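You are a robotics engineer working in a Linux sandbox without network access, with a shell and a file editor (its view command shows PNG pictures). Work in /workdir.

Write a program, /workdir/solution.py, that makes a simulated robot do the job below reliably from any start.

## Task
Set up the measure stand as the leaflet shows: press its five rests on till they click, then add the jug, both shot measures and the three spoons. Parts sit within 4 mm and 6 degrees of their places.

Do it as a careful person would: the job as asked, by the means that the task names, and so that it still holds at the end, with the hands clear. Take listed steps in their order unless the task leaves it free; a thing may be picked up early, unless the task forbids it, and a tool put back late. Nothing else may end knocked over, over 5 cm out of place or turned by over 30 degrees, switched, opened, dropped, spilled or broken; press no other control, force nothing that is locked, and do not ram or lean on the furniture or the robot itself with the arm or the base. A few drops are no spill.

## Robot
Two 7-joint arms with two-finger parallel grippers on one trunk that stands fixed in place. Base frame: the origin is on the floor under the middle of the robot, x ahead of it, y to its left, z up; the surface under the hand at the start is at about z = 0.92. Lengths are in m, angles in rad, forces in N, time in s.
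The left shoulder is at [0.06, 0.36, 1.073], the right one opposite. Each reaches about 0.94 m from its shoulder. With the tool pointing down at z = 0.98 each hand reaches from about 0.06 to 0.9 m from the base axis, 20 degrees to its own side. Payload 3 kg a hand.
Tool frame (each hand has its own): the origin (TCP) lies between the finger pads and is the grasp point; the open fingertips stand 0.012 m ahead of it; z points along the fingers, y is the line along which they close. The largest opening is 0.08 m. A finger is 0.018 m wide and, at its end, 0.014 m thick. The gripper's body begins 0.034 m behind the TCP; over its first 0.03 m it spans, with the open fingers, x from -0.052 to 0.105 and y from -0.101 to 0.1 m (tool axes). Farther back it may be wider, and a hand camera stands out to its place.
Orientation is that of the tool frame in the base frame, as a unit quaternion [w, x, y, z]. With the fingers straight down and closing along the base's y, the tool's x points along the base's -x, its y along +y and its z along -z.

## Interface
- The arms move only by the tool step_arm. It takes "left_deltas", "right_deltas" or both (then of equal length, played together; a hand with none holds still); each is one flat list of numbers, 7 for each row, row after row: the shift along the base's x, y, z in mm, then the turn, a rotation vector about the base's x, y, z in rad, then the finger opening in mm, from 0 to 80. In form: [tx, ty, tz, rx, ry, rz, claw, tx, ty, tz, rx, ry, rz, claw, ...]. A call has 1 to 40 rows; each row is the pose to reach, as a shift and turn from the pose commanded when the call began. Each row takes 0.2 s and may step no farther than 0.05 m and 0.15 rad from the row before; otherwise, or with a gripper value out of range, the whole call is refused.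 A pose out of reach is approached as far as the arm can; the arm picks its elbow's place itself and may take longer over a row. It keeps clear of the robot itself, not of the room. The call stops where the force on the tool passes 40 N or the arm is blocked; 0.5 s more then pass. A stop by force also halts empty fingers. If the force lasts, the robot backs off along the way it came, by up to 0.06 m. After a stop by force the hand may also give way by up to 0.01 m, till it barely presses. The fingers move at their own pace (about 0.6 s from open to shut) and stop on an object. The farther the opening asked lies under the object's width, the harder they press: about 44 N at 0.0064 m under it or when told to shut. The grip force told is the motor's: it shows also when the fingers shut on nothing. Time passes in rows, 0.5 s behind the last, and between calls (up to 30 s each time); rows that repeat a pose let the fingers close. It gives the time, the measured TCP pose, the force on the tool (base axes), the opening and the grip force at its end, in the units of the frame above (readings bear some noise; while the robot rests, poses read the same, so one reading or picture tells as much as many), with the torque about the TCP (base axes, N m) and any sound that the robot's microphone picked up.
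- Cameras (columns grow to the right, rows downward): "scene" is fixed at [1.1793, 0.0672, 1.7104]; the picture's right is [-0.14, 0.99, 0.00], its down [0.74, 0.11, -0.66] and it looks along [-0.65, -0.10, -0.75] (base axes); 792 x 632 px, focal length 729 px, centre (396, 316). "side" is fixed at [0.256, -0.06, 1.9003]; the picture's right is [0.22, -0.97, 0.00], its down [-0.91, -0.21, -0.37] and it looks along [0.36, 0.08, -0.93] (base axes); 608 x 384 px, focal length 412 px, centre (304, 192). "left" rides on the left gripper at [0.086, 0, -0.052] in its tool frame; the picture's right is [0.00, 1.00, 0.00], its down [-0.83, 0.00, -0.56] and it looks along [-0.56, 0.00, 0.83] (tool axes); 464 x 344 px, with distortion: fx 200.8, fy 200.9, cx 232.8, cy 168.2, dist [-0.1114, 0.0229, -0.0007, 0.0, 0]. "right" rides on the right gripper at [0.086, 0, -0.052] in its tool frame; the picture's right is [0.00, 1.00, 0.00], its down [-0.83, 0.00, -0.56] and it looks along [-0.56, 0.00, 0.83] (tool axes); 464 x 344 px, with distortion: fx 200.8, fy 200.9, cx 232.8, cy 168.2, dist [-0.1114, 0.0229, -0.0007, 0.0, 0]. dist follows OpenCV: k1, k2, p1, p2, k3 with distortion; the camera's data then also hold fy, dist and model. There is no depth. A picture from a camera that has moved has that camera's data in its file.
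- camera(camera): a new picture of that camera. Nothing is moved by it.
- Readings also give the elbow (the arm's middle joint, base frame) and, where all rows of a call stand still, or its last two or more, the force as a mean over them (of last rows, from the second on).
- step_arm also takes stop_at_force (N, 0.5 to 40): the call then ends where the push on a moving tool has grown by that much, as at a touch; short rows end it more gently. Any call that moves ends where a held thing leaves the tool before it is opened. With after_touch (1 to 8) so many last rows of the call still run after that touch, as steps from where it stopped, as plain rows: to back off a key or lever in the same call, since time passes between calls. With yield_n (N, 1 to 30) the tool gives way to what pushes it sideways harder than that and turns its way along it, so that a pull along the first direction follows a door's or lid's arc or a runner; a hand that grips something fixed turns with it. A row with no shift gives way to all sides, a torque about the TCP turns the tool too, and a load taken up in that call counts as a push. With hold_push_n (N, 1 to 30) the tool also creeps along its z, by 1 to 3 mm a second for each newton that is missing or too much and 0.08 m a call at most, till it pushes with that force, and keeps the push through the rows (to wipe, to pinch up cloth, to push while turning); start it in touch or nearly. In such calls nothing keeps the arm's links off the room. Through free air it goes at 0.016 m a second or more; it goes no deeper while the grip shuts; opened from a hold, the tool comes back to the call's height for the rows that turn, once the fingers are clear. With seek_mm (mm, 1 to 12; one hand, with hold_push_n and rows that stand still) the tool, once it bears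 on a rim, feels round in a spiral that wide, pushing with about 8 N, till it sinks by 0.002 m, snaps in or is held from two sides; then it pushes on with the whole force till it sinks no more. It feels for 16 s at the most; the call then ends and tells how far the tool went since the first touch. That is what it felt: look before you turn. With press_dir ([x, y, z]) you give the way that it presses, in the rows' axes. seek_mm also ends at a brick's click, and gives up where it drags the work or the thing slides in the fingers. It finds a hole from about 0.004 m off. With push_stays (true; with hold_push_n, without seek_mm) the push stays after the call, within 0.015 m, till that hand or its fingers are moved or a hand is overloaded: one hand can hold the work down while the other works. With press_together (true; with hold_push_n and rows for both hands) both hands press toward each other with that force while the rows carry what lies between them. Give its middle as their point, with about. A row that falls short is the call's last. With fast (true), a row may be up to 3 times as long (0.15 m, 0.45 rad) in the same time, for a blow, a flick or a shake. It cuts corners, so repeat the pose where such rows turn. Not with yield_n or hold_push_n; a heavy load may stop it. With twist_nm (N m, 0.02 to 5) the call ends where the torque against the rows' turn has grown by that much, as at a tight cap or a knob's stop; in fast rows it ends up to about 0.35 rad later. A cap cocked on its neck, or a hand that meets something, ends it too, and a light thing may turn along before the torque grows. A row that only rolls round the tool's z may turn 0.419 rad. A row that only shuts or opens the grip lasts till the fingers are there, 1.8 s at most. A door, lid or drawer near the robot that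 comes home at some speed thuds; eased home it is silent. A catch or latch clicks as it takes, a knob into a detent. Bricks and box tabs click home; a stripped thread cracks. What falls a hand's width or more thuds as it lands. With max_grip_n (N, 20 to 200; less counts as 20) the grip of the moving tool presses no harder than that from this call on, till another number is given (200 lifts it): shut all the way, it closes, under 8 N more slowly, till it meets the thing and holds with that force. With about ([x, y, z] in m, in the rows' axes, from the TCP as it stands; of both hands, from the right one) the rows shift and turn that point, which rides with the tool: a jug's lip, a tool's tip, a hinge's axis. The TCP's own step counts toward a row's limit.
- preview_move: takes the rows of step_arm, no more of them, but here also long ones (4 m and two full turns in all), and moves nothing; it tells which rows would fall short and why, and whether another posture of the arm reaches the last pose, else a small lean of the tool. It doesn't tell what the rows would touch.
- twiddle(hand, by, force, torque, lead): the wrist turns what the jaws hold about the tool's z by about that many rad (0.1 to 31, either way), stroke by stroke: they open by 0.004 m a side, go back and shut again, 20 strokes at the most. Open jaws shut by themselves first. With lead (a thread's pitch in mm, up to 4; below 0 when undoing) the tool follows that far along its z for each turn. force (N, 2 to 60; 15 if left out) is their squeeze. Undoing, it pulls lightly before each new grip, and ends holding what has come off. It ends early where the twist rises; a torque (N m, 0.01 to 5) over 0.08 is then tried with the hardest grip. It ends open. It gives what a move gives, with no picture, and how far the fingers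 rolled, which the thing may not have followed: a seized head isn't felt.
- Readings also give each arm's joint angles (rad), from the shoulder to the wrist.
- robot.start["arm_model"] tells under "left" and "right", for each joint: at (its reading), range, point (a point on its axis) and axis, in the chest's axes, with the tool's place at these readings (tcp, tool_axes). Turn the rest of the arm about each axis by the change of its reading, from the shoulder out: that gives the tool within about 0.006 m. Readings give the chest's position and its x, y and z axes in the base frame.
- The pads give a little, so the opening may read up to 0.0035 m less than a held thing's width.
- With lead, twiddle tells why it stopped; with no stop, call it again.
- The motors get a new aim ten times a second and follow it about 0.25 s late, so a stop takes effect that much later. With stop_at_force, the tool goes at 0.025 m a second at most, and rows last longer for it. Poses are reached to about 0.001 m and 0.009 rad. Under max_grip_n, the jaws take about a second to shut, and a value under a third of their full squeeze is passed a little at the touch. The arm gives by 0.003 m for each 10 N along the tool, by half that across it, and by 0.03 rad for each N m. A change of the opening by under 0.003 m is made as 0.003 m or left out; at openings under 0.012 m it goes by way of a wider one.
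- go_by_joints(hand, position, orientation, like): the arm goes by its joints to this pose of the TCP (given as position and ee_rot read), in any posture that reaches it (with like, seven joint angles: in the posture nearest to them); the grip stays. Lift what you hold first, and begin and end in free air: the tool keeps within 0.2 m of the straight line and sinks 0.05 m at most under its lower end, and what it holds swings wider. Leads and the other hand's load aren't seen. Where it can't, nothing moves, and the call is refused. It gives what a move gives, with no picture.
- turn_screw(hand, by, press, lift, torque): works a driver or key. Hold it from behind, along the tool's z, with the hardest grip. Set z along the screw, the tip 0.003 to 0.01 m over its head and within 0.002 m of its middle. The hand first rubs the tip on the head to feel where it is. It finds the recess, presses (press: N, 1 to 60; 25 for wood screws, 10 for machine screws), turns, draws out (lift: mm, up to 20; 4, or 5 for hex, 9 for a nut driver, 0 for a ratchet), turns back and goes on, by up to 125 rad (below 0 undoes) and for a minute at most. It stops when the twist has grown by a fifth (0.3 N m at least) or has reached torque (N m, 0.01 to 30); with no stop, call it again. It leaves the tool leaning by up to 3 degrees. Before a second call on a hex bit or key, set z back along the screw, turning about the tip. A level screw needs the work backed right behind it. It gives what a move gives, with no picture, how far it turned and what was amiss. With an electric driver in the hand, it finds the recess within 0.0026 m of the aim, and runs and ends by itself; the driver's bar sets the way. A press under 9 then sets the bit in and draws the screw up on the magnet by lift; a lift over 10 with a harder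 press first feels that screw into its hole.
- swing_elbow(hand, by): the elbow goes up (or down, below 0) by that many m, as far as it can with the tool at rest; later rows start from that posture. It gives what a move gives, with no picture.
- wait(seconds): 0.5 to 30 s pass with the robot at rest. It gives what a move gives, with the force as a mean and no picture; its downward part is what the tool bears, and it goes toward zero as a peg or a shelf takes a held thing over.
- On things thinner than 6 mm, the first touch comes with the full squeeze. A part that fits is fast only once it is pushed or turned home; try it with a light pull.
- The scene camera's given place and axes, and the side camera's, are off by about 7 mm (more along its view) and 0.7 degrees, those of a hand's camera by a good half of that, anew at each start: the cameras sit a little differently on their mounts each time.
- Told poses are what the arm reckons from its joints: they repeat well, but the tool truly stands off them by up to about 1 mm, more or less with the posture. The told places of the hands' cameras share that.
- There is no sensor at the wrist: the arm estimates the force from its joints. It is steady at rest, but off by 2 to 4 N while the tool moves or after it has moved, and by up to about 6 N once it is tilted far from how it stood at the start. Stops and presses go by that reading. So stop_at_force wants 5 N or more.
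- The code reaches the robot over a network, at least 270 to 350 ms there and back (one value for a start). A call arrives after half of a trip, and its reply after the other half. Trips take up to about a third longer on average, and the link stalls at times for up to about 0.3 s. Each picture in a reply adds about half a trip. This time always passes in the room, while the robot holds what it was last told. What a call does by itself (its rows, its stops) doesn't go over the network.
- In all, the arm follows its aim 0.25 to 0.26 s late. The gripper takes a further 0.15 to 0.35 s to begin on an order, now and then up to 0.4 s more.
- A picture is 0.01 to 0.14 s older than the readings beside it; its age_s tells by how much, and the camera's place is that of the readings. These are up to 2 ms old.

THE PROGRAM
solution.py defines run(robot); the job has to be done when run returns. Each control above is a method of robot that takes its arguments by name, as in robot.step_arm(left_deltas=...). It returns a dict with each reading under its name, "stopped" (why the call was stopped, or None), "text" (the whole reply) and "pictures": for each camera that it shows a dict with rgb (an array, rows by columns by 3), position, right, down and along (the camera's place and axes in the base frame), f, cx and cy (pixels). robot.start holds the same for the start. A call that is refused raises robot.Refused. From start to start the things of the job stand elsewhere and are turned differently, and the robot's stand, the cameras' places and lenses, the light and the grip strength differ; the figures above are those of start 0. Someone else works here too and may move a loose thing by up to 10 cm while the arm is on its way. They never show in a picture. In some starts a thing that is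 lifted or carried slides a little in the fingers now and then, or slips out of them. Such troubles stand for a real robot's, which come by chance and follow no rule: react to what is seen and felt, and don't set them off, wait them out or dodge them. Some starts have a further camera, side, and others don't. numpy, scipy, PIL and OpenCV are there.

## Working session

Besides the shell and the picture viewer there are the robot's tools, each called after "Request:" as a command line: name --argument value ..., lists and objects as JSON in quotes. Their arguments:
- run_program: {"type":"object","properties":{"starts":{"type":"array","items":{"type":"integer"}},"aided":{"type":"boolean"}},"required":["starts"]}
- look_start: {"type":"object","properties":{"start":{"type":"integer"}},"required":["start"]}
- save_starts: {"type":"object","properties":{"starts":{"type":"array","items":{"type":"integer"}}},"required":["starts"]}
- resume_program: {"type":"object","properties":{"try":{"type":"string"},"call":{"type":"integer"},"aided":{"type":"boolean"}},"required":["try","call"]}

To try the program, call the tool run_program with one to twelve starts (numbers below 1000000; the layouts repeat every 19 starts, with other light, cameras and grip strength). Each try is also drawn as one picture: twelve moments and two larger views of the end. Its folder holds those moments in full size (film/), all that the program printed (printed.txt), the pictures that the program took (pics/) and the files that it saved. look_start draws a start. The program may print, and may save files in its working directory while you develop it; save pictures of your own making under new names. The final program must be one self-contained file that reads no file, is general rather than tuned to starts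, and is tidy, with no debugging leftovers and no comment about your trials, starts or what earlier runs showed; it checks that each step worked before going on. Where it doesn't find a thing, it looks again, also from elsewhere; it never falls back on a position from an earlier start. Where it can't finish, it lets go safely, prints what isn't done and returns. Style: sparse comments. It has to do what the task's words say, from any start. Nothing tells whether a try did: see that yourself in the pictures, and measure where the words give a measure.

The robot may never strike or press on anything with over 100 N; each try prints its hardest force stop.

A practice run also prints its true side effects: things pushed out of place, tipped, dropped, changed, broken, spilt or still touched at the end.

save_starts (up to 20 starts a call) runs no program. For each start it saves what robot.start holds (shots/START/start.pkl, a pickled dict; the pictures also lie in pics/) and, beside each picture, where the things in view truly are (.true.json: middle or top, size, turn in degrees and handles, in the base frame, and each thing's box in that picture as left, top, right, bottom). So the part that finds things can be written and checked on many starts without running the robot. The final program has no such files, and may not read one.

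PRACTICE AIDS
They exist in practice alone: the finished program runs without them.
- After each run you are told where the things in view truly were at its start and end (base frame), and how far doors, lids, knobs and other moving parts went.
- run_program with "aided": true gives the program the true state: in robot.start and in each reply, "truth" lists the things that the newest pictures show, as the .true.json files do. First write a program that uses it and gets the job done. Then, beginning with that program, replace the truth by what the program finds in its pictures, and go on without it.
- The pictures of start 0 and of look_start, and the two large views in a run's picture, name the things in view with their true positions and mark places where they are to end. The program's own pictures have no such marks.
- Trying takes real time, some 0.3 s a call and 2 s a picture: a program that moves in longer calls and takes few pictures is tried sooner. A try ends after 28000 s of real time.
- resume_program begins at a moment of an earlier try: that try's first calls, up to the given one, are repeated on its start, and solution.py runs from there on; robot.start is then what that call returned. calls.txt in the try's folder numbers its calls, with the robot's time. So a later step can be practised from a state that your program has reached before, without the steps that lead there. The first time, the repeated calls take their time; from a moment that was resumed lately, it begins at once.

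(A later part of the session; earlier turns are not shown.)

Request:
run_program --starts '[102,103,104,105,106,107,108,109,110,111]' --aided true

```text
start 102: the program ran to its end; ended at 1978 s after 1151 calls; force stops 0; side effects: none; picture: runs/022_start102/film.png
truly, at the start (base frame, m): walnut measure stand middle [0.636, -0.148, 0.931], turned -90.0 degrees; measuring jug middle [0.567, 0.234, 0.974], turned -148.0 degrees; double shot measure middle [0.46, -0.044, 0.958], turned -85.0 degrees; single shot measure middle [0.761, 0.167, 0.933], turned -20.0 degrees; measuring tablespoon middle [0.582, 0.076, 0.925], turned -86.0 degrees; measuring teaspoon middle [0.476, 0.054, 0.923], turned -88.0 degrees; bar spoon middle [0.535, -0.157, 0.932], turned -93.0 degrees; brass fork rest middle [0.486, -0.105, 0.928], turned 54.0 degrees; brass fork rest middle [0.462, -0.183, 0.947], turned -93.0 degrees; large spoon cup middle [0.46, -0.237, 0.937], turned -93.0 degrees; small spoon cup middle [0.457, -0.297, 0.939], turned -93.0 degrees; notched handle rest middle [0.473, -0.382, 0.935], turned -33.0 degrees; cocktail strainer middle [0.644, -0.438, 0.927], turned -82.0 degrees; shaker lid middle [0.835, -0.465, 1.07], turned -90.0 degrees; ice tongs middle [0.508, -0.565, 0.931], turned -87.0 degrees; narrow parts board middle [0.458, -0.272, 0.926], turned -93.0 degrees
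truly, at the end (base frame, m): walnut measure stand middle [0.635, -0.149, 0.931], turned -91.0 degrees; measuring jug middle [0.654, -0.02, 0.988], turned -91.0 degrees; double shot measure middle [0.674, -0.125, 0.972], turned -163.0 degrees; single shot measure middle [0.626, -0.161, 0.947], turned -65.0 degrees; measuring tablespoon middle [0.672, -0.249, 0.954], turned -89.0 degrees; measuring teaspoon middle [0.624, -0.248, 0.957], turned -91.0 degrees; bar spoon middle [0.584, -0.151, 0.963], turned -91.0 degrees; brass fork rest middle [0.582, -0.208, 0.953], turned 90.0 degrees; brass fork rest middle [0.584, -0.058, 0.953], turned -91.0 degrees; large spoon cup middle [0.67, -0.285, 0.943], turned -170.0 degrees; small spoon cup middle [0.623, -0.284, 0.945], turned -140.0 degrees; notched handle rest middle [0.647, -0.224, 0.951], turned 89.0 degrees; ice tongs middle [0.508, -0.565, 0.931], turned -87.0 degrees; lemon half middle [0.535, 0.627, 0.932], turned 50.0 degrees; lemon half middle [0.565, 0.576, 0.932], turned -90.0 degrees; side plate middle [0.565, 0.61, 0.93], turned -90.0 degrees
truly, parts that move: syrup pump slides from 0 (shut) to 20 (open) mm: -0 at the start, -0 to -0 on the way, -0 at the end
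The tablespoon: it slipped out of the fingers
The teaspoon: it slipped out of the fingers
The stand is set up.

start 103: the program ran to its end; ended at 2300 s after 1221 calls; force stops 0; side effects: none; picture: runs/022_start103/film.png
truly, at the start (base frame, m): walnut measure stand middle [0.736, 0.052, 0.931], turned -90.0 degrees; measuring jug middle [0.761, 0.441, 0.974], turned -47.0 degrees; double shot measure middle [0.569, 0.133, 0.958], turned -95.0 degrees; single shot measure middle [0.565, 0.417, 0.933], turned 15.0 degrees; measuring tablespoon middle [0.683, 0.276, 0.925], turned -86.0 degrees; measuring teaspoon middle [0.608, 0.328, 0.923], turned -92.0 degrees; bar spoon middle [0.639, 0.032, 0.932], turned -93.0 degrees; brass fork rest middle [0.52, -0.229, 0.928], turned 154.0 degrees; brass fork rest middle [0.562, 0.015, 0.947], turned -90.0 degrees; large spoon cup middle [0.562, -0.04, 0.937], turned -90.0 degrees; small spoon cup middle [0.562, -0.1, 0.939], turned -90.0 degrees; notched handle rest middle [0.591, -0.173, 0.934], turned 0.0 degrees; narrow parts board middle [0.562, -0.075, 0.926], turned -90.0 degrees; ice tongs middle [0.608, -0.365, 0.931], turned -87.0 degrees; cocktail strainer middle [0.744, -0.239, 0.927], turned -82.0 degrees; shaker lid middle [0.935, -0.265, 1.07], turned -90.0 degrees
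truly, at the end (base frame, m): walnut measure stand middle [0.738, 0.052, 0.931], turned -90.0 degrees; measuring jug middle [0.761, 0.441, 0.974], turned -47.0 degrees; double shot measure middle [0.569, 0.133, 0.958], turned -95.0 degrees; single shot measure middle [0.565, 0.417, 0.933], turned 15.0 degrees; measuring tablespoon middle [0.775, -0.045, 0.954], turned -90.0 degrees; measuring teaspoon middle [0.651, 0.057, 0.923], turned -87.0 degrees; bar spoon middle [0.438, 0.231, 0.932], turned -108.0 degrees; brass fork rest middle [0.686, -0.008, 0.953], turned 91.0 degrees; brass fork rest middle [0.685, 0.142, 0.953], turned -90.0 degrees; large spoon cup middle [0.776, -0.083, 0.943], turned -153.0 degrees; small spoon cup middle [0.729, -0.083, 0.945], turned -156.0 degrees; notched handle rest middle [0.752, -0.023, 0.951], turned -89.0 degrees; lemon half middle [0.665, 0.775, 0.932], turned -90.0 degrees; lemon half middle [0.635, 0.827, 0.932], turned 50.0 degrees; side plate middle [0.665, 0.81, 0.93], turned -90.0 degrees; lemon half middle [0.695, 0.827, 0.932], turned -20.0 degrees
truly, parts that move: syrup pump slides from 0 (shut) to 20 (open) mm: -0 at the start, -0 to -0 on the way, -0 at the end
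The tablespoon: it slipped out of the fingers
The teaspoon: it slipped out of the fingers
The teaspoon: it is not where it was
The teaspoon: there is no room to take hold of it
The teaspoon: there is no room to take hold of it
The teaspoon: there is no room to take hold of it
The teaspoon: there is no room to take hold of it
The teaspoon: there is no room to take hold of it
_from(arm, tour[1:])
             ~~~~~~~~~~~~~~~^^^^^^^^^^^^^^^
  File "solution.py", line 1575, in views_from
    self.travel(arm, space.above(pose), space)
    ~~~~~~~~~~~^^^^^^^^^^^^^^^^^^^^^^^^^^^^^^^
  File "solution.py", line 1550, in travel
    stopped = arm.move(*way[1:], way[-1], goal)["stopped"]
              ~~~~~~~~^^^^^^^^^^^^^^^^^^^^^^^^^
  File "solution.py", line 697, in move
    return self.send(self.path(waypoints, speed), **options)
           ~~~~~~~~~^^^^^^^^^^^^^^^^^^^^^^^^^^^^^^^^^^^^^^^^
  File "solution.py", line 688, in send
    reply = self.rig.call("step_arm", **rows, **options)
  File "solution.py", line 2155, in g
    if after: after(self,r,c,*a,**k)
              ~~~~~^^^^^^^^^^^^^^^^^
  File "solution.py", line 2162, in _call
    if r['time']>_CAP: raise RuntimeError('time cap')
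                       ^^^^^^^^^^^^^^^^^^^^^^^^^^^^^^
RuntimeError: time cap

start 104: the program ran to its end; ended at 1315 s after 776 calls; force stops 0; side effects: none; picture: runs/022_start104/film.png
truly, at the start (base frame, m): walnut measure stand middle [0.636, -0.148, 0.931], turned -90.0 degrees; measuring jug middle [0.714, 0.278, 0.974], turned 64.0 degrees; double shot measure middle [0.474, -0.058, 0.958], turned -104.0 degrees; single shot measure middle [0.475, 0.224, 0.933], turned 90.0 degrees; measuring tablespoon middle [0.615, 0.103, 0.925], turned -63.0 degrees; measuring teaspoon middle [0.515, 0.098, 0.923], turned -75.0 degrees; bar spoon middle [0.528, -0.135, 0.932], turned -89.0 degrees; brass fork rest middle [0.434, -0.113, 0.936], turned -159.0 degrees; brass fork rest middle [0.452, -0.164, 0.947], turned -90.0 degrees; large spoon cup middle [0.452, -0.219, 0.937], turned -90.0 degrees; small spoon cup middle [0.452, -0.279, 0.939], turned -90.0 degrees; notched handle rest middle [0.453, -0.359, 0.945], turned 0.0 degrees; narrow parts board middle [0.452, -0.254, 0.926], turned -90.0 degrees; cocktail strainer middle [0.644, -0.438, 0.927], turned -82.0 degrees; ice tongs middle [0.508, -0.565, 0.931], turned -87.0 degrees; shaker lid middle [0.835, -0.465, 1.07], turned -90.0 degrees
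truly, at the end (base frame, m): walnut measure stand middle [0.636, -0.147, 0.931], turned -90.0 degrees; measuring jug middle [0.654, -0.018, 0.988], turned -90.0 degrees; double shot measure middle [0.676, -0.123, 0.972], turned 178.0 degrees; single shot measure middle [0.629, -0.159, 0.947], turned 28.0 degrees; measuring tablespoon middle [0.674, -0.246, 0.954], turned -89.0 degrees; measuring teaspoon middle [0.626, -0.246, 0.957], turned -89.0 degrees; bar spoon middle [0.584, -0.149, 0.963], turned -90.0 degrees; brass fork rest middle [0.584, -0.057, 0.953], turned -90.0 degrees; brass fork rest middle [0.584, -0.207, 0.953], turned -89.0 degrees; large spoon cup middle [0.673, -0.282, 0.943], turned -164.0 degrees; small spoon cup middle [0.626, -0.282, 0.945], turned -143.0 degrees; notched handle rest middle [0.649, -0.222, 0.951], turned -90.0 degrees; ice tongs middle [0.508, -0.565, 0.931], turned -87.0 degrees; side plate middle [0.565, 0.61, 0.93], turned -90.0 degrees; mixing glass middle [0.585, -0.78, 0.985], turned -90.0 degrees; cocktail strainer middle [0.644, -0.438, 0.927], turned -82.0 degrees
truly, parts that move: syrup pump slides from 0 (shut) to 20 (open) mm: -0 at the start, -0 to -0 on the way, -0 at the end
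The stand is set up.

start 105: the program ran to its end; ended at 1713 s after 994 calls; force stops 0; side effects: none; picture: runs/022_start105/film.png
truly, at the start (base frame, m): walnut measure stand middle [0.636, -0.098, 0.931], turned -90.0 degrees; measuring jug middle [0.611, 0.405, 0.974], turned -141.0 degrees; double shot measure middle [0.464, -0.018, 0.958], turned -105.0 degrees; single shot measure middle [0.735, 0.159, 0.933], turned 86.0 degrees; measuring tablespoon middle [0.642, 0.184, 0.925], turned -57.0 degrees; measuring teaspoon middle [0.502, 0.143, 0.923], turned -80.0 degrees; bar spoon middle [0.534, -0.157, 0.932], turned -92.0 degrees; brass fork rest middle [0.476, -0.081, 0.936], turned -136.0 degrees; brass fork rest middle [0.462, -0.135, 0.947], turned -90.0 degrees; large spoon cup middle [0.462, -0.19, 0.937], turned -90.0 degrees; small spoon cup middle [0.462, -0.273, 0.939], turned -76.0 degrees; notched handle rest middle [0.489, -0.367, 0.935], turned 0.0 degrees; vodka bottle cap middle [0.862, 0.175, 1.196], turned -82.0 degrees; cocktail strainer middle [0.644, -0.388, 0.927], turned -82.0 degrees; ice tongs middle [0.508, -0.515, 0.931], turned -87.0 degrees; narrow parts board middle [0.462, -0.225, 0.926], turned -90.0 degrees
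truly, at the end (base frame, m): walnut measure stand middle [0.636, -0.098, 0.931], turned -90.0 degrees; measuring jug middle [0.651, 0.029, 0.988], turned -90.0 degrees; double shot measure middle [0.675, -0.072, 0.972], turned 87.0 degrees; single shot measure middle [0.63, -0.11, 0.947], turned 88.0 degrees; measuring tablespoon middle [0.674, -0.196, 0.954], turned -88.0 degrees; measuring teaspoon middle [0.628, -0.197, 0.957], turned -89.0 degrees; bar spoon middle [0.584, -0.099, 0.963], turned -90.0 degrees; brass fork rest middle [0.584, -0.008, 0.953], turned -90.0 degrees; brass fork rest middle [0.585, -0.158, 0.953], turned -89.0 degrees; large spoon cup middle [0.674, -0.233, 0.943], turned -150.0 degrees; small spoon cup middle [0.627, -0.233, 0.945], turned -170.0 degrees; notched handle rest middle [0.651, -0.173, 0.951], turned -90.0 degrees; ice tongs middle [0.508, -0.515, 0.931], turned -87.0 degrees; lemon half middle [0.535, 0.677, 0.932], turned 50.0 degrees; lemon half middle [0.565, 0.626, 0.932], turned -90.0 degrees; side plate middle [0.565, 0.66, 0.93], turned -90.0 degrees
truly, parts that move: syrup pump slides from 0 (shut) to 20 (open) mm: -0 at the start, -0 to -0 on the way, -0 at the end
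The small cup: it slipped out of the fingers
The tablespoon: it slipped out of the fingers
The tablespoon: the fingers missed it
The tablespoon: it slipped out of the fingers
The double measure: it slid in the fingers
The stand is set up.

start 106: the program ran to its end; ended at 1920 s after 1131 calls; force stops 0; side effects: none; picture: runs/022_start106/film.png
truly, at the start (base frame, m): walnut measure stand middle [0.736, -0.098, 0.931], turned -90.0 degrees; measuring jug middle [0.76, 0.426, 0.974], turned -18.0 degrees; double shot measure middle [0.566, 0.004, 0.958], turned -101.0 degrees; single shot measure middle [0.835, 0.251, 0.933], turned 31.0 degrees; measuring tablespoon middle [0.758, 0.129, 0.925], turned -74.0 degrees; measuring teaspoon middle [0.676, 0.177, 0.923], turned -95.0 degrees; bar spoon middle [0.635, -0.095, 0.932], turned -95.0 degrees; brass fork rest middle [0.53, -0.302, 0.928], turned 135.0 degrees; brass fork rest middle [0.529, -0.126, 0.928], turned -170.0 degrees; large spoon cup middle [0.566, -0.192, 0.937], turned -90.0 degrees; small spoon cup middle [0.567, -0.252, 0.939], turned -90.0 degrees; notched handle rest middle [0.567, -0.332, 0.945], turned 0.0 degrees; narrow parts board middle [0.566, -0.227, 0.926], turned -90.0 degrees; apple liqueur bottle cap middle [0.956, 0.295, 1.161], turned -94.0 degrees; vodka bottle cap middle [0.962, 0.175, 1.196], turned -82.0 degrees; ice tongs middle [0.608, -0.515, 0.931], turned -87.0 degrees
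truly, at the end (base frame, m): walnut measure stand middle [0.737, -0.1, 0.931], turned -90.0 degrees; measuring jug middle [0.755, 0.029, 0.988], turned -90.0 degrees; double shot measure middle [0.777, -0.076, 0.972], turned -170.0 degrees; single shot measure middle [0.73, -0.112, 0.947], turned 14.0 degrees; measuring tablespoon middle [0.773, -0.199, 0.954], turned -90.0 degrees; measuring teaspoon middle [0.726, -0.199, 0.957], turned -91.0 degrees; bar spoon middle [0.685, -0.1, 0.963], turned -90.0 degrees; brass fork rest middle [0.686, -0.01, 0.953], turned -91.0 degrees; brass fork rest middle [0.685, -0.16, 0.953], turned -90.0 degrees; large spoon cup middle [0.773, -0.235, 0.943], turned -134.0 degrees; small spoon cup middle [0.726, -0.235, 0.945], turned -142.0 degrees; notched handle rest middle [0.75, -0.175, 0.951], turned -90.0 degrees; ice tongs middle [0.608, -0.515, 0.931], turned -87.0 degrees; side plate middle [0.665, 0.66, 0.93], turned -90.0 degrees
truly, parts that move: syrup pump slides from 0 (shut) to 20 (open) mm: -0 at the start, -0 to -0 on the way, -0 at the end
The fork rest: it slipped out of the fingers
The fork rest: it is not where it was
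The tablespoon: it slipped out of the fingers
The stand is set up.

start 107: the program ran to its end; ended at 1486 s after 875 calls; force stops 0; side effects: none; picture: runs/022_start107/film.png
truly, at the start (base frame, m): walnut measure stand middle [0.686, -0.048, 0.931], turned -90.0 degrees; measuring jug middle [0.668, 0.35, 0.974], turned 113.0 degrees; double shot measure middle [0.516, 0.024, 0.958], turned -93.0 degrees; single shot measure middle [0.712, 0.208, 0.933], turned -167.0 degrees; measuring tablespoon middle [0.647, 0.178, 0.925], turned -87.0 degrees; measuring teaspoon middle [0.516, 0.162, 0.923], turned -47.0 degrees; bar spoon middle [0.584, -0.076, 0.932], turned -89.0 degrees; brass fork rest middle [0.509, -0.042, 0.947], turned -92.0 degrees; brass fork rest middle [0.535, -0.312, 0.928], turned -11.0 degrees; large spoon cup middle [0.505, -0.142, 0.937], turned -92.0 degrees; small spoon cup middle [0.503, -0.201, 0.939], turned -92.0 degrees; notched handle rest middle [0.501, -0.281, 0.945], turned -2.0 degrees; narrow parts board middle [0.504, -0.176, 0.926], turned -92.0 degrees; cocktail strainer middle [0.694, -0.339, 0.927], turned -82.0 degrees; ice tongs middle [0.558, -0.465, 0.931], turned -87.0 degrees; shaker lid middle [0.885, -0.365, 1.07], turned -90.0 degrees
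truly, at the end (base frame, m): walnut measure stand middle [0.689, -0.048, 0.931], turned -89.0 degrees; measuring jug middle [0.704, 0.081, 0.988], turned -89.0 degrees; double shot measure middle [0.728, -0.024, 0.972], turned -177.0 degrees; single shot measure middle [0.681, -0.06, 0.947], turned -160.0 degrees; measuring tablespoon middle [0.729, -0.147, 0.954], turned -88.0 degrees; measuring teaspoon middle [0.68, -0.15, 0.957], turned -89.0 degrees; bar spoon middle [0.638, -0.05, 0.963], turned -89.0 degrees; brass fork rest middle [0.638, -0.109, 0.953], turned -89.0 degrees; brass fork rest middle [0.635, 0.041, 0.953], turned -89.0 degrees; large spoon cup middle [0.728, -0.182, 0.943], turned -153.0 degrees; small spoon cup middle [0.681, -0.183, 0.945], turned -157.0 degrees; notched handle rest middle [0.703, -0.123, 0.951], turned -89.0 degrees; ice tongs middle [0.558, -0.465, 0.931], turned -87.0 degrees; mixing glass middle [0.635, -0.68, 0.985], turned -90.0 degrees
On the way to a viewpoint: the right arm fell short
On the way to a viewpoint: the right arm fell short
On the way to a viewpoint: the right arm fell short
The teaspoon: it slipped out of the fingers
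The stand is set up.

start 108: the program ran to its end; ended at 1500 s after 881 calls; force stops 0; side effects: none; picture: runs/022_start108/film.png
truly, at the start (base frame, m): walnut measure stand middle [0.686, -0.048, 0.931], turned -90.0 degrees; measuring jug middle [0.537, 0.364, 0.974], turned -33.0 degrees; double shot measure middle [0.511, 0.058, 0.958], turned -72.0 degrees; single shot measure middle [0.742, 0.274, 0.933], turned 56.0 degrees; measuring tablespoon middle [0.623, 0.179, 0.925], turned -81.0 degrees; measuring teaspoon middle [0.5, 0.187, 0.923], turned -74.0 degrees; bar spoon middle [0.596, -0.062, 0.932], turned -92.0 degrees; brass fork rest middle [0.52, -0.003, 0.928], turned -32.0 degrees; brass fork rest middle [0.524, -0.091, 0.936], turned 46.0 degrees; large spoon cup middle [0.506, -0.144, 0.937], turned -91.0 degrees; small spoon cup middle [0.506, -0.204, 0.939], turned -91.0 degrees; notched handle rest middle [0.505, -0.284, 0.945], turned -1.0 degrees; narrow parts board middle [0.506, -0.179, 0.926], turned -91.0 degrees; ice tongs middle [0.558, -0.465, 0.931], turned -87.0 degrees; cocktail strainer middle [0.694, -0.339, 0.927], turned -82.0 degrees; vodka bottle cap middle [0.912, 0.225, 1.196], turned -82.0 degrees
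truly, at the end (base frame, m): walnut measure stand middle [0.686, -0.046, 0.931], turned -90.0 degrees; measuring jug middle [0.701, 0.082, 0.988], turned -89.0 degrees; double shot measure middle [0.726, -0.02, 0.972], turned -145.0 degrees; single shot measure middle [0.679, -0.057, 0.947], turned 147.0 degrees; measuring tablespoon middle [0.723, -0.146, 0.954], turned -92.0 degrees; measuring teaspoon middle [0.676, -0.145, 0.957], turned -90.0 degrees; bar spoon middle [0.634, -0.047, 0.963], turned -89.0 degrees; brass fork rest middle [0.634, 0.044, 0.953], turned 90.0 degrees; brass fork rest middle [0.635, -0.106, 0.953], turned -89.0 degrees; large spoon cup middle [0.724, -0.181, 0.943], turned -146.0 degrees; small spoon cup middle [0.677, -0.181, 0.945], turned -156.0 degrees; notched handle rest middle [0.7, -0.121, 0.951], turned -90.0 degrees; ice tongs middle [0.558, -0.465, 0.931], turned -87.0 degrees; mixing glass middle [0.635, -0.68, 0.985], turned -90.0 degrees; lemon half middle [0.615, 0.675, 0.932], turned -90.0 degrees; lemon half middle [0.585, 0.727, 0.932], turned 50.0 degrees
truly, parts that move: syrup pump slides from 0 (shut) to 20 (open) mm: -0 at the start, -0 to -0 on the way, -0 at the end
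The tablespoon: it slipped out of the fingers
The teaspoon: it slipped out of the fingers
The stand is set up.

start 109: the program ran to its end; ended at 2045 s after 1205 calls; force stops 0; side effects: none; picture: runs/022_start109/film.png
truly, at the start (base frame, m): walnut measure stand middle [0.636, 0.052, 0.931], turned -90.0 degrees; measuring jug middle [0.525, 0.552, 0.974], turned 35.0 degrees; double shot measure middle [0.468, 0.149, 0.958], turned -77.0 degrees; single shot measure middle [0.772, 0.313, 0.933], turned -88.0 degrees; measuring tablespoon middle [0.663, 0.333, 0.925], turned -50.0 degrees; measuring teaspoon middle [0.521, 0.319, 0.923], turned -114.0 degrees; bar spoon middle [0.54, 0.039, 0.932], turned -95.0 degrees; brass fork rest middle [0.51, 0.097, 0.928], turned -151.0 degrees; brass fork rest middle [0.403, 0.139, 0.928], turned 0.0 degrees; large spoon cup middle [0.496, -0.141, 0.935], turned -19.0 degrees; small spoon cup middle [0.43, -0.145, 0.936], turned 99.0 degrees; notched handle rest middle [0.459, -0.245, 0.931], turned -88.0 degrees; narrow parts board middle [0.462, -0.075, 0.926], turned -90.0 degrees; cocktail strainer middle [0.644, -0.239, 0.927], turned -82.0 degrees; ice tongs middle [0.508, -0.365, 0.931], turned -87.0 degrees; shaker lid middle [0.835, -0.265, 1.07], turned -90.0 degrees
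truly, at the end (base frame, m): walnut measure stand middle [0.634, 0.053, 0.931], turned -90.0 degrees; measuring jug middle [0.65, 0.18, 0.988], turned -90.0 degrees; double shot measure middle [0.674, 0.077, 0.972], turned -1.0 degrees; single shot measure middle [0.627, 0.041, 0.947], turned -101.0 degrees; measuring tablespoon middle [0.672, -0.046, 0.954], turned -89.0 degrees; measuring teaspoon middle [0.625, -0.046, 0.957], turned -90.0 degrees; bar spoon middle [0.583, 0.052, 0.963], turned -90.0 degrees; brass fork rest middle [0.582, -0.007, 0.953], turned -90.0 degrees; brass fork rest middle [0.583, 0.143, 0.953], turned 90.0 degrees; large spoon cup middle [0.671, -0.083, 0.943], turned -12.0 degrees; small spoon cup middle [0.624, -0.082, 0.945], turned 108.0 degrees; notched handle rest middle [0.648, -0.023, 0.951], turned 90.0 degrees; mixing glass middle [0.585, -0.58, 0.985], turned -90.0 degrees; ice tongs middle [0.508, -0.365, 0.931], turned -87.0 degrees; lemon half middle [0.565, 0.775, 0.932], turned -90.0 degrees; lemon half middle [0.535, 0.827, 0.932], turned 50.0 degrees
truly, parts that move: syrup pump slides from 0 (shut) to 20 (open) mm: -0 at the start, -0 to -0 on the way, -0 at the end
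The teaspoon: it slipped out of the fingers
The teaspoon: it slid in the fingers
The stand is set up.

start 110: the program ran to its end; ended at 1250 s after 749 calls; force stops 1, the hardest at 48 N; side effects: none; picture: runs/022_start110/film.png
truly, at the start (base frame, m): walnut measure stand middle [0.686, -0.098, 0.931], turned -90.0 degrees; measuring jug middle [0.752, 0.29, 0.974], turned 3.0 degrees; double shot measure middle [0.505, 0.017, 0.958], turned -119.0 degrees; single shot measure middle [0.708, 0.17, 0.933], turned -127.0 degrees; measuring tablespoon middle [0.645, 0.137, 0.925], turned -91.0 degrees; measuring teaspoon middle [0.582, 0.165, 0.923], turned -85.0 degrees; bar spoon middle [0.593, -0.123, 0.932], turned -93.0 degrees; brass fork rest middle [0.512, -0.09, 0.947], turned -90.0 degrees; brass fork rest middle [0.512, -0.135, 0.947], turned -90.0 degrees; large spoon cup middle [0.498, -0.328, 0.937], turned -79.0 degrees; small spoon cup middle [0.512, -0.25, 0.939], turned -90.0 degrees; notched handle rest middle [0.481, -0.383, 0.933], turned -151.0 degrees; vodka bottle cap middle [0.912, 0.175, 1.196], turned -82.0 degrees; apple liqueur bottle cap middle [0.906, 0.295, 1.161], turned -94.0 degrees; vodka bottle middle [0.912, 0.175, 1.061], turned -82.0 degrees; ice tongs middle [0.558, -0.515, 0.931], turned -87.0 degrees
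truly, at the end (base frame, m): walnut measure stand middle [0.688, -0.097, 0.931], turned -90.0 degrees; measuring jug middle [0.705, 0.033, 0.988], turned -92.0 degrees; double shot measure middle [0.728, -0.072, 0.972], turned 149.0 degrees; single shot measure middle [0.68, -0.108, 0.947], turned 164.0 degrees; measuring tablespoon middle [0.726, -0.197, 0.954], turned -89.0 degrees; measuring teaspoon middle [0.678, -0.197, 0.957], turned -90.0 degrees; bar spoon middle [0.635, -0.098, 0.963], turned -90.0 degrees; brass fork rest middle [0.636, -0.157, 0.953], turned -89.0 degrees; brass fork rest middle [0.636, -0.007, 0.953], turned -90.0 degrees; large spoon cup middle [0.725, -0.232, 0.943], turned -130.0 degrees; small spoon cup middle [0.678, -0.232, 0.945], turned -165.0 degrees; notched handle rest middle [0.701, -0.172, 0.951], turned 90.0 degrees; ice tongs middle [0.558, -0.515, 0.931], turned -87.0 degrees; lemon half middle [0.585, 0.677, 0.932], turned 50.0 degrees; lemon half middle [0.615, 0.626, 0.932], turned -90.0 degrees; side plate middle [0.615, 0.66, 0.93], turned -90.0 degrees
truly, parts that move: syrup pump slides from 0 (shut) to 20 (open) mm: -0 at the start, -0 to -0 on the way, -0 at the end
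The small cup: it slipped out of the fingers
The stand is set up.

start 111: the program ran to its end; ended at 1756 s after 995 calls; force stops 0; side effects: none; picture: runs/022_start111/film.png
truly, at the start (base frame, m): walnut measure stand middle [0.686, 0.002, 0.931], turned -90.0 degrees; measuring jug middle [0.669, 0.468, 0.974], turned 34.0 degrees; double shot measure middle [0.507, 0.091, 0.958], turned -93.0 degrees; single shot measure middle [0.75, 0.332, 0.933], turned -162.0 degrees; measuring tablespoon middle [0.67, 0.28, 0.925], turned -69.0 degrees; measuring teaspoon middle [0.567, 0.213, 0.923], turned -69.0 degrees; bar spoon middle [0.579, -0.002, 0.932], turned -88.0 degrees; brass fork rest middle [0.512, 0.01, 0.947], turned -90.0 degrees; brass fork rest middle [0.512, -0.035, 0.947], turned -90.0 degrees; large spoon cup middle [0.512, -0.09, 0.937], turned -90.0 degrees; small spoon cup middle [0.512, -0.15, 0.939], turned -90.0 degrees; notched handle rest middle [0.479, -0.215, 0.934], turned 180.0 degrees; shaker lid middle [0.885, -0.315, 1.07], turned -90.0 degrees; cocktail strainer middle [0.694, -0.288, 0.927], turned -82.0 degrees; ice tongs middle [0.558, -0.415, 0.931], turned -87.0 degrees; narrow parts board middle [0.512, -0.125, 0.926], turned -90.0 degrees
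truly, at the end (base frame, m): walnut measure stand middle [0.687, 0.002, 0.931], turned -90.0 degrees; measuring jug middle [0.702, 0.13, 0.988], turned -89.0 degrees; double shot measure middle [0.726, 0.027, 0.972], turned -21.0 degrees; single shot measure middle [0.679, -0.009, 0.947], turned -171.0 degrees; measuring tablespoon middle [0.726, -0.097, 0.954], turned -90.0 degrees; measuring teaspoon middle [0.678, -0.097, 0.957], turned -90.0 degrees; bar spoon middle [0.635, 0.001, 0.963], turned -90.0 degrees; brass fork rest middle [0.636, -0.058, 0.953], turned -90.0 degrees; brass fork rest middle [0.635, 0.092, 0.953], turned -90.0 degrees; large spoon cup middle [0.725, -0.132, 0.943], turned -154.0 degrees; small spoon cup middle [0.678, -0.133, 0.945], turned -150.0 degrees; notched handle rest middle [0.701, -0.072, 0.951], turned -90.0 degrees; ice tongs middle [0.558, -0.415, 0.931], turned -87.0 degrees; mixing glass middle [0.635, -0.63, 0.985], turned -90.0 degrees; lemon half middle [0.615, 0.726, 0.932], turned -90.0 degrees; lemon half middle [0.585, 0.777, 0.932], turned 50.0 degrees
truly, parts that move: syrup pump slides from 0 (shut) to 20 (open) mm: -0 at the start, -0 to -0 on the way, -0 at the end
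The tablespoon: it slipped out of the fingers
The teaspoon: it slipped out of the fingers
The teaspoon: the fingers missed it
The teaspoon: the fingers missed it
The teaspoon: the fingers missed it
The teaspoon: it slid in the fingers
The stand is set up.
```

```bash
cd /workdir && export OMP_NUM_THREADS=1 && for s in 102 103 104 105 106 107 108 109 110 111; do echo "== $s"; grep -E "FINAL tablespoon|FINAL teaspoon|examine t|down|EASE|DROP" runs/022_start$s/log.txt | grep -A1 -E "FINAL t|down|DROP" | grep -v "^--" | awk '{ if ($2=="FINAL") printf "%s F %s %s grip %s goal %s %s\n",$1,substr($3,1,3),$4,$10,$16,$18; else if ($2=="examine") printf "      -> %s %s %s %s\n",$(NF-4),$(NF-3),$(NF-1),$NF; else print }' | paste -sd' ' | sed 's/ \([0-9]\+ F \)/\n\1/g' | tr -s ' ' | cut -c1-150; done
```

```text
== 102
 325 down [ 0.4 -0.1 13. ] -> err[0, 1, ty-86.0 tt12
729 F tab r grip t13.0) goal t18.9) r7 -> ty-89.0 tt0 2.2 1.9
825 F tab r grip t9.0) goal t16.1) r7 -> ty-89.0 tt0 1.7 1.0
918 F tab r grip t10.9) goal t16.1) r7 -> ty-90.0 tt0 1.4 1.1
1007 F tab r grip t11.3) goal t16.1) r7 1033 DROP injected
1124 F tab r grip t14.7) goal t24.1) r7 -> ty-89.0 tt0 1.8 1.2
1341 F tea r grip t15.6) goal t6.0) r0 -> ty-91.0 tt0 0.3 0.6
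1434 F tea r grip t20.8) goal t12.0) r0 1461 DROP injected
1602 F tea r grip t23.1) goal t13.0) r0 -> ty-91.0 tt0 1.1 1.5 1748 down [ 0.6 -0.2 3.7] 1862 down [-0.2 -0.5 7.9] 1862 EASE
== 103
538 F tab l grip t13.8) goal t18.9) r7 566 down [ 0.7 -0.3 6. ] 566 EASE
634 F tab r grip t14.7) goal t18.9) r7 -> ty-88.0 tt0 0.9 1.9
720 F tab r grip t12.2) goal t18.9) r7 -> ty-87.0 tt0 0.8 2.3
808 F tab r grip t14.5) goal t18.9) r7 832 DROP injected -> err[1, 1, ty-92.0 tt9
1008 F tea l grip t3.3) goal t9.2) r7 1036 down [-0.1 -0.5 6.3] 1036 EASE
1111 F tea r grip t2.5) goal t12.0) r0 1134 DROP injected -> err[-1, 0, ty-60.0 tt4
1266 F tea r grip t3.7) goal t0.0) r0 -> err[0, -1, ty-87.0 tt9
== 104
541 F tab r grip t11.2) goal t21.5) r7 -> ty-88.0 tt0 1.8 1.3
631 F tab r grip t11.7) goal t18.9) r7 -> ty-89.0 tt0 1.5 1.0
724 F tab r grip t10.8) goal t16.1) r7 -> ty-88.0 tt0 2.0 1.5
820 F tab r grip t12.4) goal t18.9) r7 -> ty-89.0 tt0 1.6 1.1
876 F tea r grip t2.4) goal t12.0) r0 -> ty-90.0 tt0 0.6 1.8
973 F tea r grip t8.5) goal t0.0) r0 -> ty-89.0 tt0 0.8 1.6 1192 down [-0. 0.4 8.7] 1192 EASE
== 105
592 F tab r grip t13.1) goal t18.9) r7
656 F tab l grip t17.0) goal t18.0) r7 -> ty-88.0 tt0 1.0 1.6
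759 F tab r grip t20.6) goal t16.1) r7 -> ty-90.0 tt0 1.1 0.9
848 F tab r grip t10.2) goal t16.1) r7 -> tablespoon r 0.27 None
944 F tab r grip t9.6) goal t16.1) r7 982 down [0.1 0.4 4. ] 982 EASE
1080 F tab l grip t20.2) goal t16.1) r7 1099 DROP injected -> err[1, -1, ty-80.0 tt9
1228 F tea r grip t4.5) goal t6.0) r0 -> ty-90.0 tt0 1.4 1.2
1322 F tea r grip t3.7) goal t6.0) r0 -> ty-90.0 tt0 1.6 1.6 1594 down [-0.1 -0.4 6.8] 1594 EASE
== 106
1000 F tab r grip t13.1) goal t18.9) r7 -> ty-88.0 tt0 1.5 2.8
1134 F tab r grip t12.0) goal t18.9) r7 -> ty-89.0 tt0 2.3 0.5
1224 F tab r grip t12.6) goal t18.9) r7 -> ty-88.0 tt0 2.3 2.7
1365 F tab r grip t11.2) goal t16.1) r7
1452 F tab r grip t15.4) goal t18.9) r7 -> ty-89.0 tt0 1.1 0.7
1508 F tea r grip t5.7) goal t12.2) r7 -> ty-89.0 tt0 0.9 1.5
1598 F tea r grip t2.6) goal t6.0) r0 -> ty-90.0 tt0 0.5 1.2 1743 down [ 0.2 -0. 9.2] 1743 EASE 1804 down [-0.2 0.1 7.8] 1804 EASE
== 107
580 F tab r grip t14.1) goal t24.1) r7 -> ty-88.0 tt0 1.3 1.1
704 F tab l grip t16.4) goal t18.0) r7 -> ty-89.0 tt0 0.9 1.7
797 F tab r grip t11.2) goal t16.1) r7 -> ty-89.0 tt0 1.5 1.1
924 F tab l grip t21.1) goal t16.1) r7 -> ty-88.0 tt0 0.8 1.5
997 F tea r grip t8.2) goal t0.0) r0 -> ty-89.0 tt0 1.6 1.3
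1085 F tea r grip t3.8) goal t12.0) r0 1106 DROP injected 1307 down [-0.1 -0. 8.2] 1307 EASE 1372 down [ 0.2 -0.6 8. ] 1372 EASE
== 108
642 F tab r grip t11.0) goal t21.5) r7 -> ty-89.0 tt0 2.0 0.8
727 F tab r grip t10.1) goal t16.1) r7 -> ty-89.0 tt0 2.0 1.5
812 F tab r grip t12.9) goal t18.9) r7 -> ty-88.0 tt0 1.6 1.0
904 F tab r grip t12.9) goal t18.9) r7 930 DROP injected -> err[0, -1, ty-74.0 tt9
982 F tea r grip t3.9) goal t6.0) r0 -> ty-89.0 tt0 1.2 1.5
1072 F tea r grip t2.6) goal t12.0) r0 1098 DROP injected 1393 down [-0.1 0.5 7.9] 1393 EASE
== 109
727 F tab l grip t10.9) goal t16.1) r7 -> ty-88.0 tt0 0.9 1.7
812 F tab l grip t10.0) goal t16.1) r7 -> ty-88.0 tt0 1.3 1.6
909 F tab l grip t9.5) goal t16.1) r7 -> ty-88.0 tt0 1.4 1.4
1015 F tab r grip t8.6) goal t19.1) r7 -> ty-88.0 tt0 1.6 1.4
1072 F tea l grip t2.8) goal t6.0) r0 -> ty-90.0 tt0 0.8 1.6
1159 F tea l grip t2.2) goal t6.0) r0 1182 DROP injected -> teaspoon r 0.35 None
1627 F tea r grip t3.3) goal t7.8) r0 -> ty-90.0 tt0 1.8 1.2
== 110
509 F tab r grip t14.9) goal t24.1) r7 -> ty-88.0 tt0 1.5 1.7
588 F tab r grip t15.4) goal t15.0) r7 -> ty-89.0 tt0 1.7 1.3
672 F tab r grip t15.6) goal t15.0) r7 -> ty-90.0 tt0 2.2 1.0
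757 F tab r grip t13.3) goal t24.1) r7 -> ty-89.0 tt0 1.2 1.1
816 F tea r grip t3.2) goal t6.0) r0 -> ty-90.0 tt0 0.9 1.3
902 F tea r grip t3.7) goal t12.0) r0 -> ty-90.0 tt0 0.5 1.0 1051 down [-0.1 0.7 7.9] 1051 EASE 1181 down [-0.2 1.3 7. ] 1181 EASE
== 111
507 F tab l grip t13.7) goal t18.9) r7 -> ty-88.0 tt0 0.7 0.9
590 F tab l grip t13.4) goal t18.9) r7 -> ty-88.0 tt0 1.1 1.0
680 F tab r grip t11.0) goal t16.1) r7 709 down [0. 0. 6.3] 709 EASE
806 F tab l grip t17.4) goal t18.0) r7 828 DROP injected
992 F tab r grip t22.1) goal t24.1) r7 -> ty-90.0 tt0 1.0 1.2
1054 F tea r grip t4.5) goal t13.0) r0 -> ty-90.0 tt0 2.0 1.4
1139 F tea r grip t2.4) goal t6.0) r0 1160 DROP injected -> err[-5, 2, ty-88.0 tt27
1401 F tea r grip t2.0) goal t13.0) r0 -> err[1, 1, ty-94.0 tt9
1447 F tea r grip t2.9) goal t6.0) r0 -> ty-90.0 tt0 1.3 1.9
```

```bash
cd /workdir && cat dev/lg.sh; dev/lg.sh 022_start103 535 600 | cut -c1-190; echo ...; dev/lg.sh 022_start103 1005 1480 | grep -v "stand #" | cut -c1-190
```

```text
#!/bin/bash
# lg.sh RUN FROM TO : compact log between sim times
awk -v a=${2:-0} -v b=${3:-9999} '{ if ($1+0>0) t=$1+0; if (t>=a && t<=b) print }' /workdir/runs/$1*/log.txt | grep -v "^ *[0-9]* *stand #[0-9]* True" | sed -e "s/the force on the tool changed by as much as was asked.*/TOUCH/; s/it sank and bears again, or is held from two sides; the commanded pose/SANK/; s/'hold_push_n'/hp/; s/'stop_at_force'/sf/; s/'seek_mm'/seek/; s/; the commanded pose is now the measured one//; s/examine/ex/" | cut -c1-${W:-150}
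 538 ex tablespoon l #65 0.71 (-48.6 189.1 2.0 y3.6 t12.4) err[0, 1, 0] ty-86.0 tt12 
 538 FINAL tablespoon l c5.3 (-53.0 230.7 20.2 y-84.6 t13.8) -> (35.4 -98.1 49.9 y-89.0 t18.9) w15/23 r7
 566     . l {sf: 6} (36.1 -98.4 55.9 y-89.1 t19.3) F [-1.0, 1.6, -0.4] TOUCH
 566   down [ 0.7 -0.3  6. ]
 566   EASE
 573     . l {sf: 6} (33.5 -98.1 51.4 y-89.1 t19.3) F [-1.9, 0.0, 0.3] TOUCH
 573   eased [-1.9 -0.   1.5]
 586 ex tablespoon l #71 0.73 (38.5 -134.2 23.6 y1.0 t1.0) err[1, 1, 0] ty-88.0 tt0 astray 0.9 1.4
 586 === CYCLE tablespoon
 586 MOVE tablespoon l c7.8 (34.9 -52.2 50.0 y-89.0 t15.9) -> (-308.7 -33.2 20.2 y-102.3 t7.2) w15/27 r12
...
1008 ex teaspoon l #128 0.70 (-128.1 241.5 1.0 y-2.2 t9.2) err[1, 1, 0] ty-92.0 tt9 
1008 FINAL teaspoon l c3.0 (-127.1 274.9 14.0 y-92.1 t3.3) -> (-10.3 -104.1 48.3 y-89.6 t9.2) w15/23 r7
1036     . l {sf: 6} (-10.5 -104.6 54.6 y-89.4 t9.3) F [2.4, -0.7, 0.8] TOUCH
1036   down [-0.1 -0.5  6.3]
1036   EASE
1043   eased [-1.9 -0.5  1.6]
1057 ex teaspoon l #134 0.80 (-9.5 -135.8 30.4 y0.9 t0.4) err[1, 1, 0] ty-89.0 tt0 astray 0.8 1.0
1057 === CYCLE teaspoon
1057 MOVE teaspoon l c2.3 (-10.3 -99.8 47.6 y-89.1 t4.7) -> (-281.2 199.8 16.4 y31.2 t1.4) w15/23 r9
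1087     . l {sf: 6} (-280.8 198.9 17.3 y31.2 t1.7) F [-1.1, -1.7, -0.9] TOUCH
1111 ex teaspoon r #139 0.77 (-249.6 217.3 0.5 y120.4 t9.5) err[0, 0, -1] ty31.0 tt9 
1111 FINAL teaspoon r c2.4 (-278.5 200.3 14.0 y-149.6 t2.5) -> (-9.8 -104.1 49.1 y90.0 t12.0) w15/23 r0
1134 DROP injected
1138 FELL teaspoon (-70.4 -41.0 72.3 y35.7 t2.9)
1138 LOSE teaspoon 0.77
!!!! The teaspoon: it slipped out of the fingers
1141 MISSING teaspoon ['teaspoon']
1180   SENSE teaspoon #147 0.84 t178 -> 0.81 t4
1180 ex? teaspoon #147 0.81 (-85.1 -35.7 1.1 y29.9 t3.5) err[1, 0, 1] ty-60.0 tt4 TAKEN
1180 search #147 board (-178.4 -126.8 -0.8 y-0.4 t0.0) te ba si do ju
1193 ex bar spoon l #150 0.60 (-100.1 -19.0 10.3 y-3.6 t1.1) err[1, 1, -2] ty-93.0 tt0 
1215   SENSE teaspoon #153 0.79 t4 -> 0.79 t4
1215 ex teaspoon r #153 0.79 (-86.0 -36.5 0.6 y30.2 t3.7) err[-1, 0, 0] ty-60.0 tt4 
1227 MOVE bar spoon l c3.7 (-91.6 116.2 30.9 y-3.7 t15.0) -> (-256.5 308.3 31.6 y-18.8 t14.3) w2/14 r0
1266 FINAL teaspoon r c1.2 (-102.7 -9.9 17.1 y120.2 t3.7) -> (-9.8 -104.1 47.5 y90.0 t0.0) w15/23 r0
1275   hover #156 GONE 0.20 err[-17, -11, 4] ty-87.0 tt9
!!!! The teaspoon: it is not where it was
1287   SENSE teaspoon #159 0.80 t172 -> 0.74 t8
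1287 ex teaspoon r #159 0.67 (-85.2 -31.1 -0.0 y3.6 t8.3) err[0, -1, -1] ty-87.0 tt9 
!!!! The teaspoon: there is no room to take hold of it
1318   SENSE teaspoon #162 0.76 t169 -> 0.71 t9
1318 ex teaspoon l #162 0.57 (-86.0 -29.2 1.0 y1.1 t9.4) err[1, 1, 0] ty-87.0 tt9 
!!!! The teaspoon: there is no room to take hold of it
1336   SENSE teaspoon #165 0.77 t169 -> 0.77 t169
1336 ex teaspoon l #165 0.56 (-82.4 -25.3 25.1 y90.9 t168.7) err[3, 2, 11] ty-87.0 tt9 
1336 SHOVE teaspoon l (-83.8 8.3 29.3 y-91.0 t0.2) [-20.   0.]
1388   SENSE teaspoon #169 0.78 t11 -> 0.81 t170
1388 ex teaspoon r #169 0.60 (-84.9 -26.1 25.9 y122.5 t169.6) err[1, 1, 11] ty-87.0 tt9 
1388 SHOVE teaspoon r (-85.5 7.3 29.3 y89.0 t0.2) [-20.   0.]
1423   tumbled teaspoon #173 0 0.78 (-86.5 -30.4 -0.3 y1.9 t9.2) err[0, -1, -2] ty-87.0 tt9 1s
1423   SENSE teaspoon #173 0.78 t9 -> 0.78 t9
1423 ex teaspoon r #173 0.57 (-86.5 -30.4 -0.3 y1.9 t9.2) err[0, -1, -2] ty-87.0 tt9 
!!!! The teaspoon: there is no room to take hold of it
1453   SENSE teaspoon #176 0.76 t169 -> 0.76 t169
1453 LOSE teaspoon 0.76
1453 ex teaspoon l #176 0.48 None  
1453 MISSING teaspoon ['teaspoon']
```

```bash
cd /workdir && dev/lg.sh 022_start105 590 660 | grep -v "stand #"| cut -c1-190; echo ...; dev/lg.sh 022_start105 845 1080 | grep -v "stand #" | cut -c1-190; echo; dev/lg.sh 022_start106 1360 1450 | grep -v "stand #" | cut -c1-190; echo; grep -B6 -A3 "48\b.*N\|4[5-9]\.[0-9] *\]" runs/022_start110/log.txt | cut -c1-220 | head -40; grep -B3 -A1 "fell short" runs/022_start107/log.txt | cut -c1-200
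```

```text
 592 ex tablespoon r #79 0.73 (26.7 250.3 1.4 y31.8 t13.0) err[1, -1, -3] ty-57.0 tt12 
 592 FINAL tablespoon r c5.8 (5.2 281.7 21.8 y123.6 t13.1) -> (34.8 -102.6 51.5 y91.0 t18.9) w15/23 r7
 614     . r {} (5.8 275.0 43.9 y123.3 t13.0) F [2.1, -0.9, -0.6] the held thing left the tool; the commanded pose is now the measured o  
 614 FELL tablespoon (27.1 243.6 23.4 y31.5 t12.8)
 614 LOSE tablespoon 0.73
!!!! The tablespoon: it slipped out of the fingers
 617 MISSING tablespoon ['tablespoon']
 656   SENSE tablespoon #87 0.76 t164 -> 0.76 t13
 656 ex? tablespoon #87 0.76 (13.6 249.4 4.3 y28.6 t12.8) err[0, -1, 0] ty-61.0 tt12 TAKEN
 656 search #87 board (-174.2 -127.0 -0.5 y-0.2 t0.2) ta te ba si do ju
 656 FINAL tablespoon l c5.3 (-5.3 281.6 22.3 y-60.2 t17.0) -> (35.6 -102.6 49.0 y-90.0 t18.0) w15/23 r7
...
 848 ex tablespoon r #107 0.74 (-287.3 94.9 1.4 y118.0 t13.2) err[1, 0, -3] ty28.0 tt12 
 848 FINAL tablespoon r c5.3 (-320.3 76.6 20.1 y-150.7 t10.2) -> (35.7 -102.6 50.0 y90.8 t16.1) w15/23 r7
!!!! The tablespoon: the fingers missed it
 890 LOSE tablespoon 0.27
 890 ex tablespoon r #111 0.27 None  
 890 MISSING tablespoon ['tablespoon']
 922 ex? tablespoon #118 0.74 (-280.1 69.2 3.7 y105.8 t12.8) err[-1, 0, -1] ty16.0 tt12 TAKEN
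 922 search #118 board (-174.8 -126.4 0.1 y-0.4 t0.1) ta te ba si do ju
 944 ex tablespoon r #121 0.71 (-279.0 69.3 1.6 y105.6 t12.6) err[0, 0, -3] ty16.0 tt12 
 944 FINAL tablespoon r c5.2 (-319.2 57.4 19.8 y-163.2 t9.6) -> (35.7 -98.1 50.0 y90.8 t16.1) w15/23 r7
 982     . r {sf: 6} (35.7 -97.7 54.0 y90.4 t16.3) F [-0.1, -1.5, -1.3] TOUCH
 982   down [0.1 0.4 4. ]
 982   EASE
 989     . r {sf: 6} (33.4 -97.7 51.9 y90.8 t15.9) F [0.2, -0.4, 0.0] TOUCH
 989   eased [-2.2  0.4  1.9]
1003 ex tablespoon r #127 0.73 (38.9 -133.2 23.4 y2.7 t0.6) err[1, 0, -1] ty-87.0 tt0 astray 1.9 2.8
1003 === CYCLE tablespoon
1003 MOVE tablespoon r c5.2 (32.9 -51.3 49.9 y92.7 t15.5) -> (-345.7 185.0 20.2 y-160.6 t7.2) w15/27 r12
1048 LOSE tablespoon 0.23
1048 ex tablespoon r #132 0.23 None  
1048 MISSING tablespoon ['tablespoon']
1080 ex? tablespoon #139 0.78 (-260.2 184.1 4.1 y87.6 t12.9) err[-1, 0, 0] ty-2.0 tt12 TAKEN
1080 search #139 board (-175.0 -126.4 -0.0 y-0.4 t0.1) ta te ba si do ju
1080 FINAL tablespoon l c6.2 (-302.2 185.2 22.0 y-1.9 t20.2) -> (35.7 -98.1 50.0 y-90.8 t16.1) w15/23 r7

1365 ex tablespoon r #169 0.72 (-344.7 26.0 -0.1 y-11.4 t12.3) err[0, 1, -2] ty-101.0 tt12 
1365 FINAL tablespoon r c4.9 (-337.9 67.2 18.3 y79.9 t11.2) -> (35.7 -98.1 50.0 y90.8 t16.1) w15/23 r7
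1389     . r {} (-168.4 -7.6 54.7 y85.2 t11.8) F [-0.9, -1.8, -0.2] the held thing left the tool; the commanded pose is now the measured o  
1389 FELL tablespoon (-170.0 -47.4 32.4 y-5.9 t7.7)
1389 LOSE tablespoon 0.72
!!!! The tablespoon: it slipped out of the fingers
1392 MISSING tablespoon ['tablespoon']
1408 UNWIND left [-2.1  1.4  2.4  2.2 -0.9  2.1  0.4]
1414   -> [-0.5 -0.7 -0.   2.3 -0.   1.5 -0.6]

 179     . r {'stop_at_force': 7} (-52.3 89.9 54.8 y0.1 t0.3) F [2.0, 0.4, 1.2] the force on the tool changed by as much as was asked; the commanded p  
 182     . r {'hold_push_n': 30} (-51.5 89.7 53.6 y-0.0 t0.5) F [-4.9, -5.9, 28.9]  snap 
 183   pressed [ 0.5 -0.3  0.7] 5.4
 194 examine fork rest r #34 0.80 (-173.8 7.7 7.9 y-1.1 t0.1) err[0, 1, 0] ty-90.0 tt0 
 194 FINAL fork rest r c0.6 (-173.8 7.8 46.8 y-1.1 t0.1) -> (-52.0 -60.0 52.9 y0.0 t0.0) w6/18 r0
 213   stand #36 True 0.75 (0.5 0.1 -0.0 y0.4 t0.1)
 222     . r {'hold_push_n': 30} (-52.0 -60.2 51.8 y0.5 t0.5) F [-0.5, 0.5, 1.9] the force on the tool passed its limit at 48 N (the readings are from  snap 
 222   pressed [-0.  -0.2 -1.1] 1.9
 237 examine handle rest r #39 0.84 (-221.0 -291.9 7.2 y118.8 t69.2) err[0, 1, -1] ty-151.0 tt69 
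 237 MOVE handle rest r c4.3 (-211.4 -286.7 26.3 y118.6 t20.8) -> (-320.0 60.0 21.0 y43.6 t0.1) w34/41 r0
 948   stand #121 True 0.87 (-0.7 0.7 1.0 y0.2 t0.1)
 965   stand #124 True 0.72 (0.2 0.3 0.0 y0.1 t0.1)
 965 examine tablespoon l #124 0.68 (38.7 -134.8 23.6 y0.6 t1.4) err[0, 1, 0] ty-88.0 tt0 astray 0.8 1.5
!!!! On the way to a viewpoint: the right arm fell short
!!!! On the way to a viewpoint: the right arm fell short
!!!! On the way to a viewpoint: the right arm fell short
 986 examine teaspoon r #127 0.82 (-144.4 184.0 0.1 y42.4 t8.2) err[1, -1, 0] ty-47.0 tt9 
```

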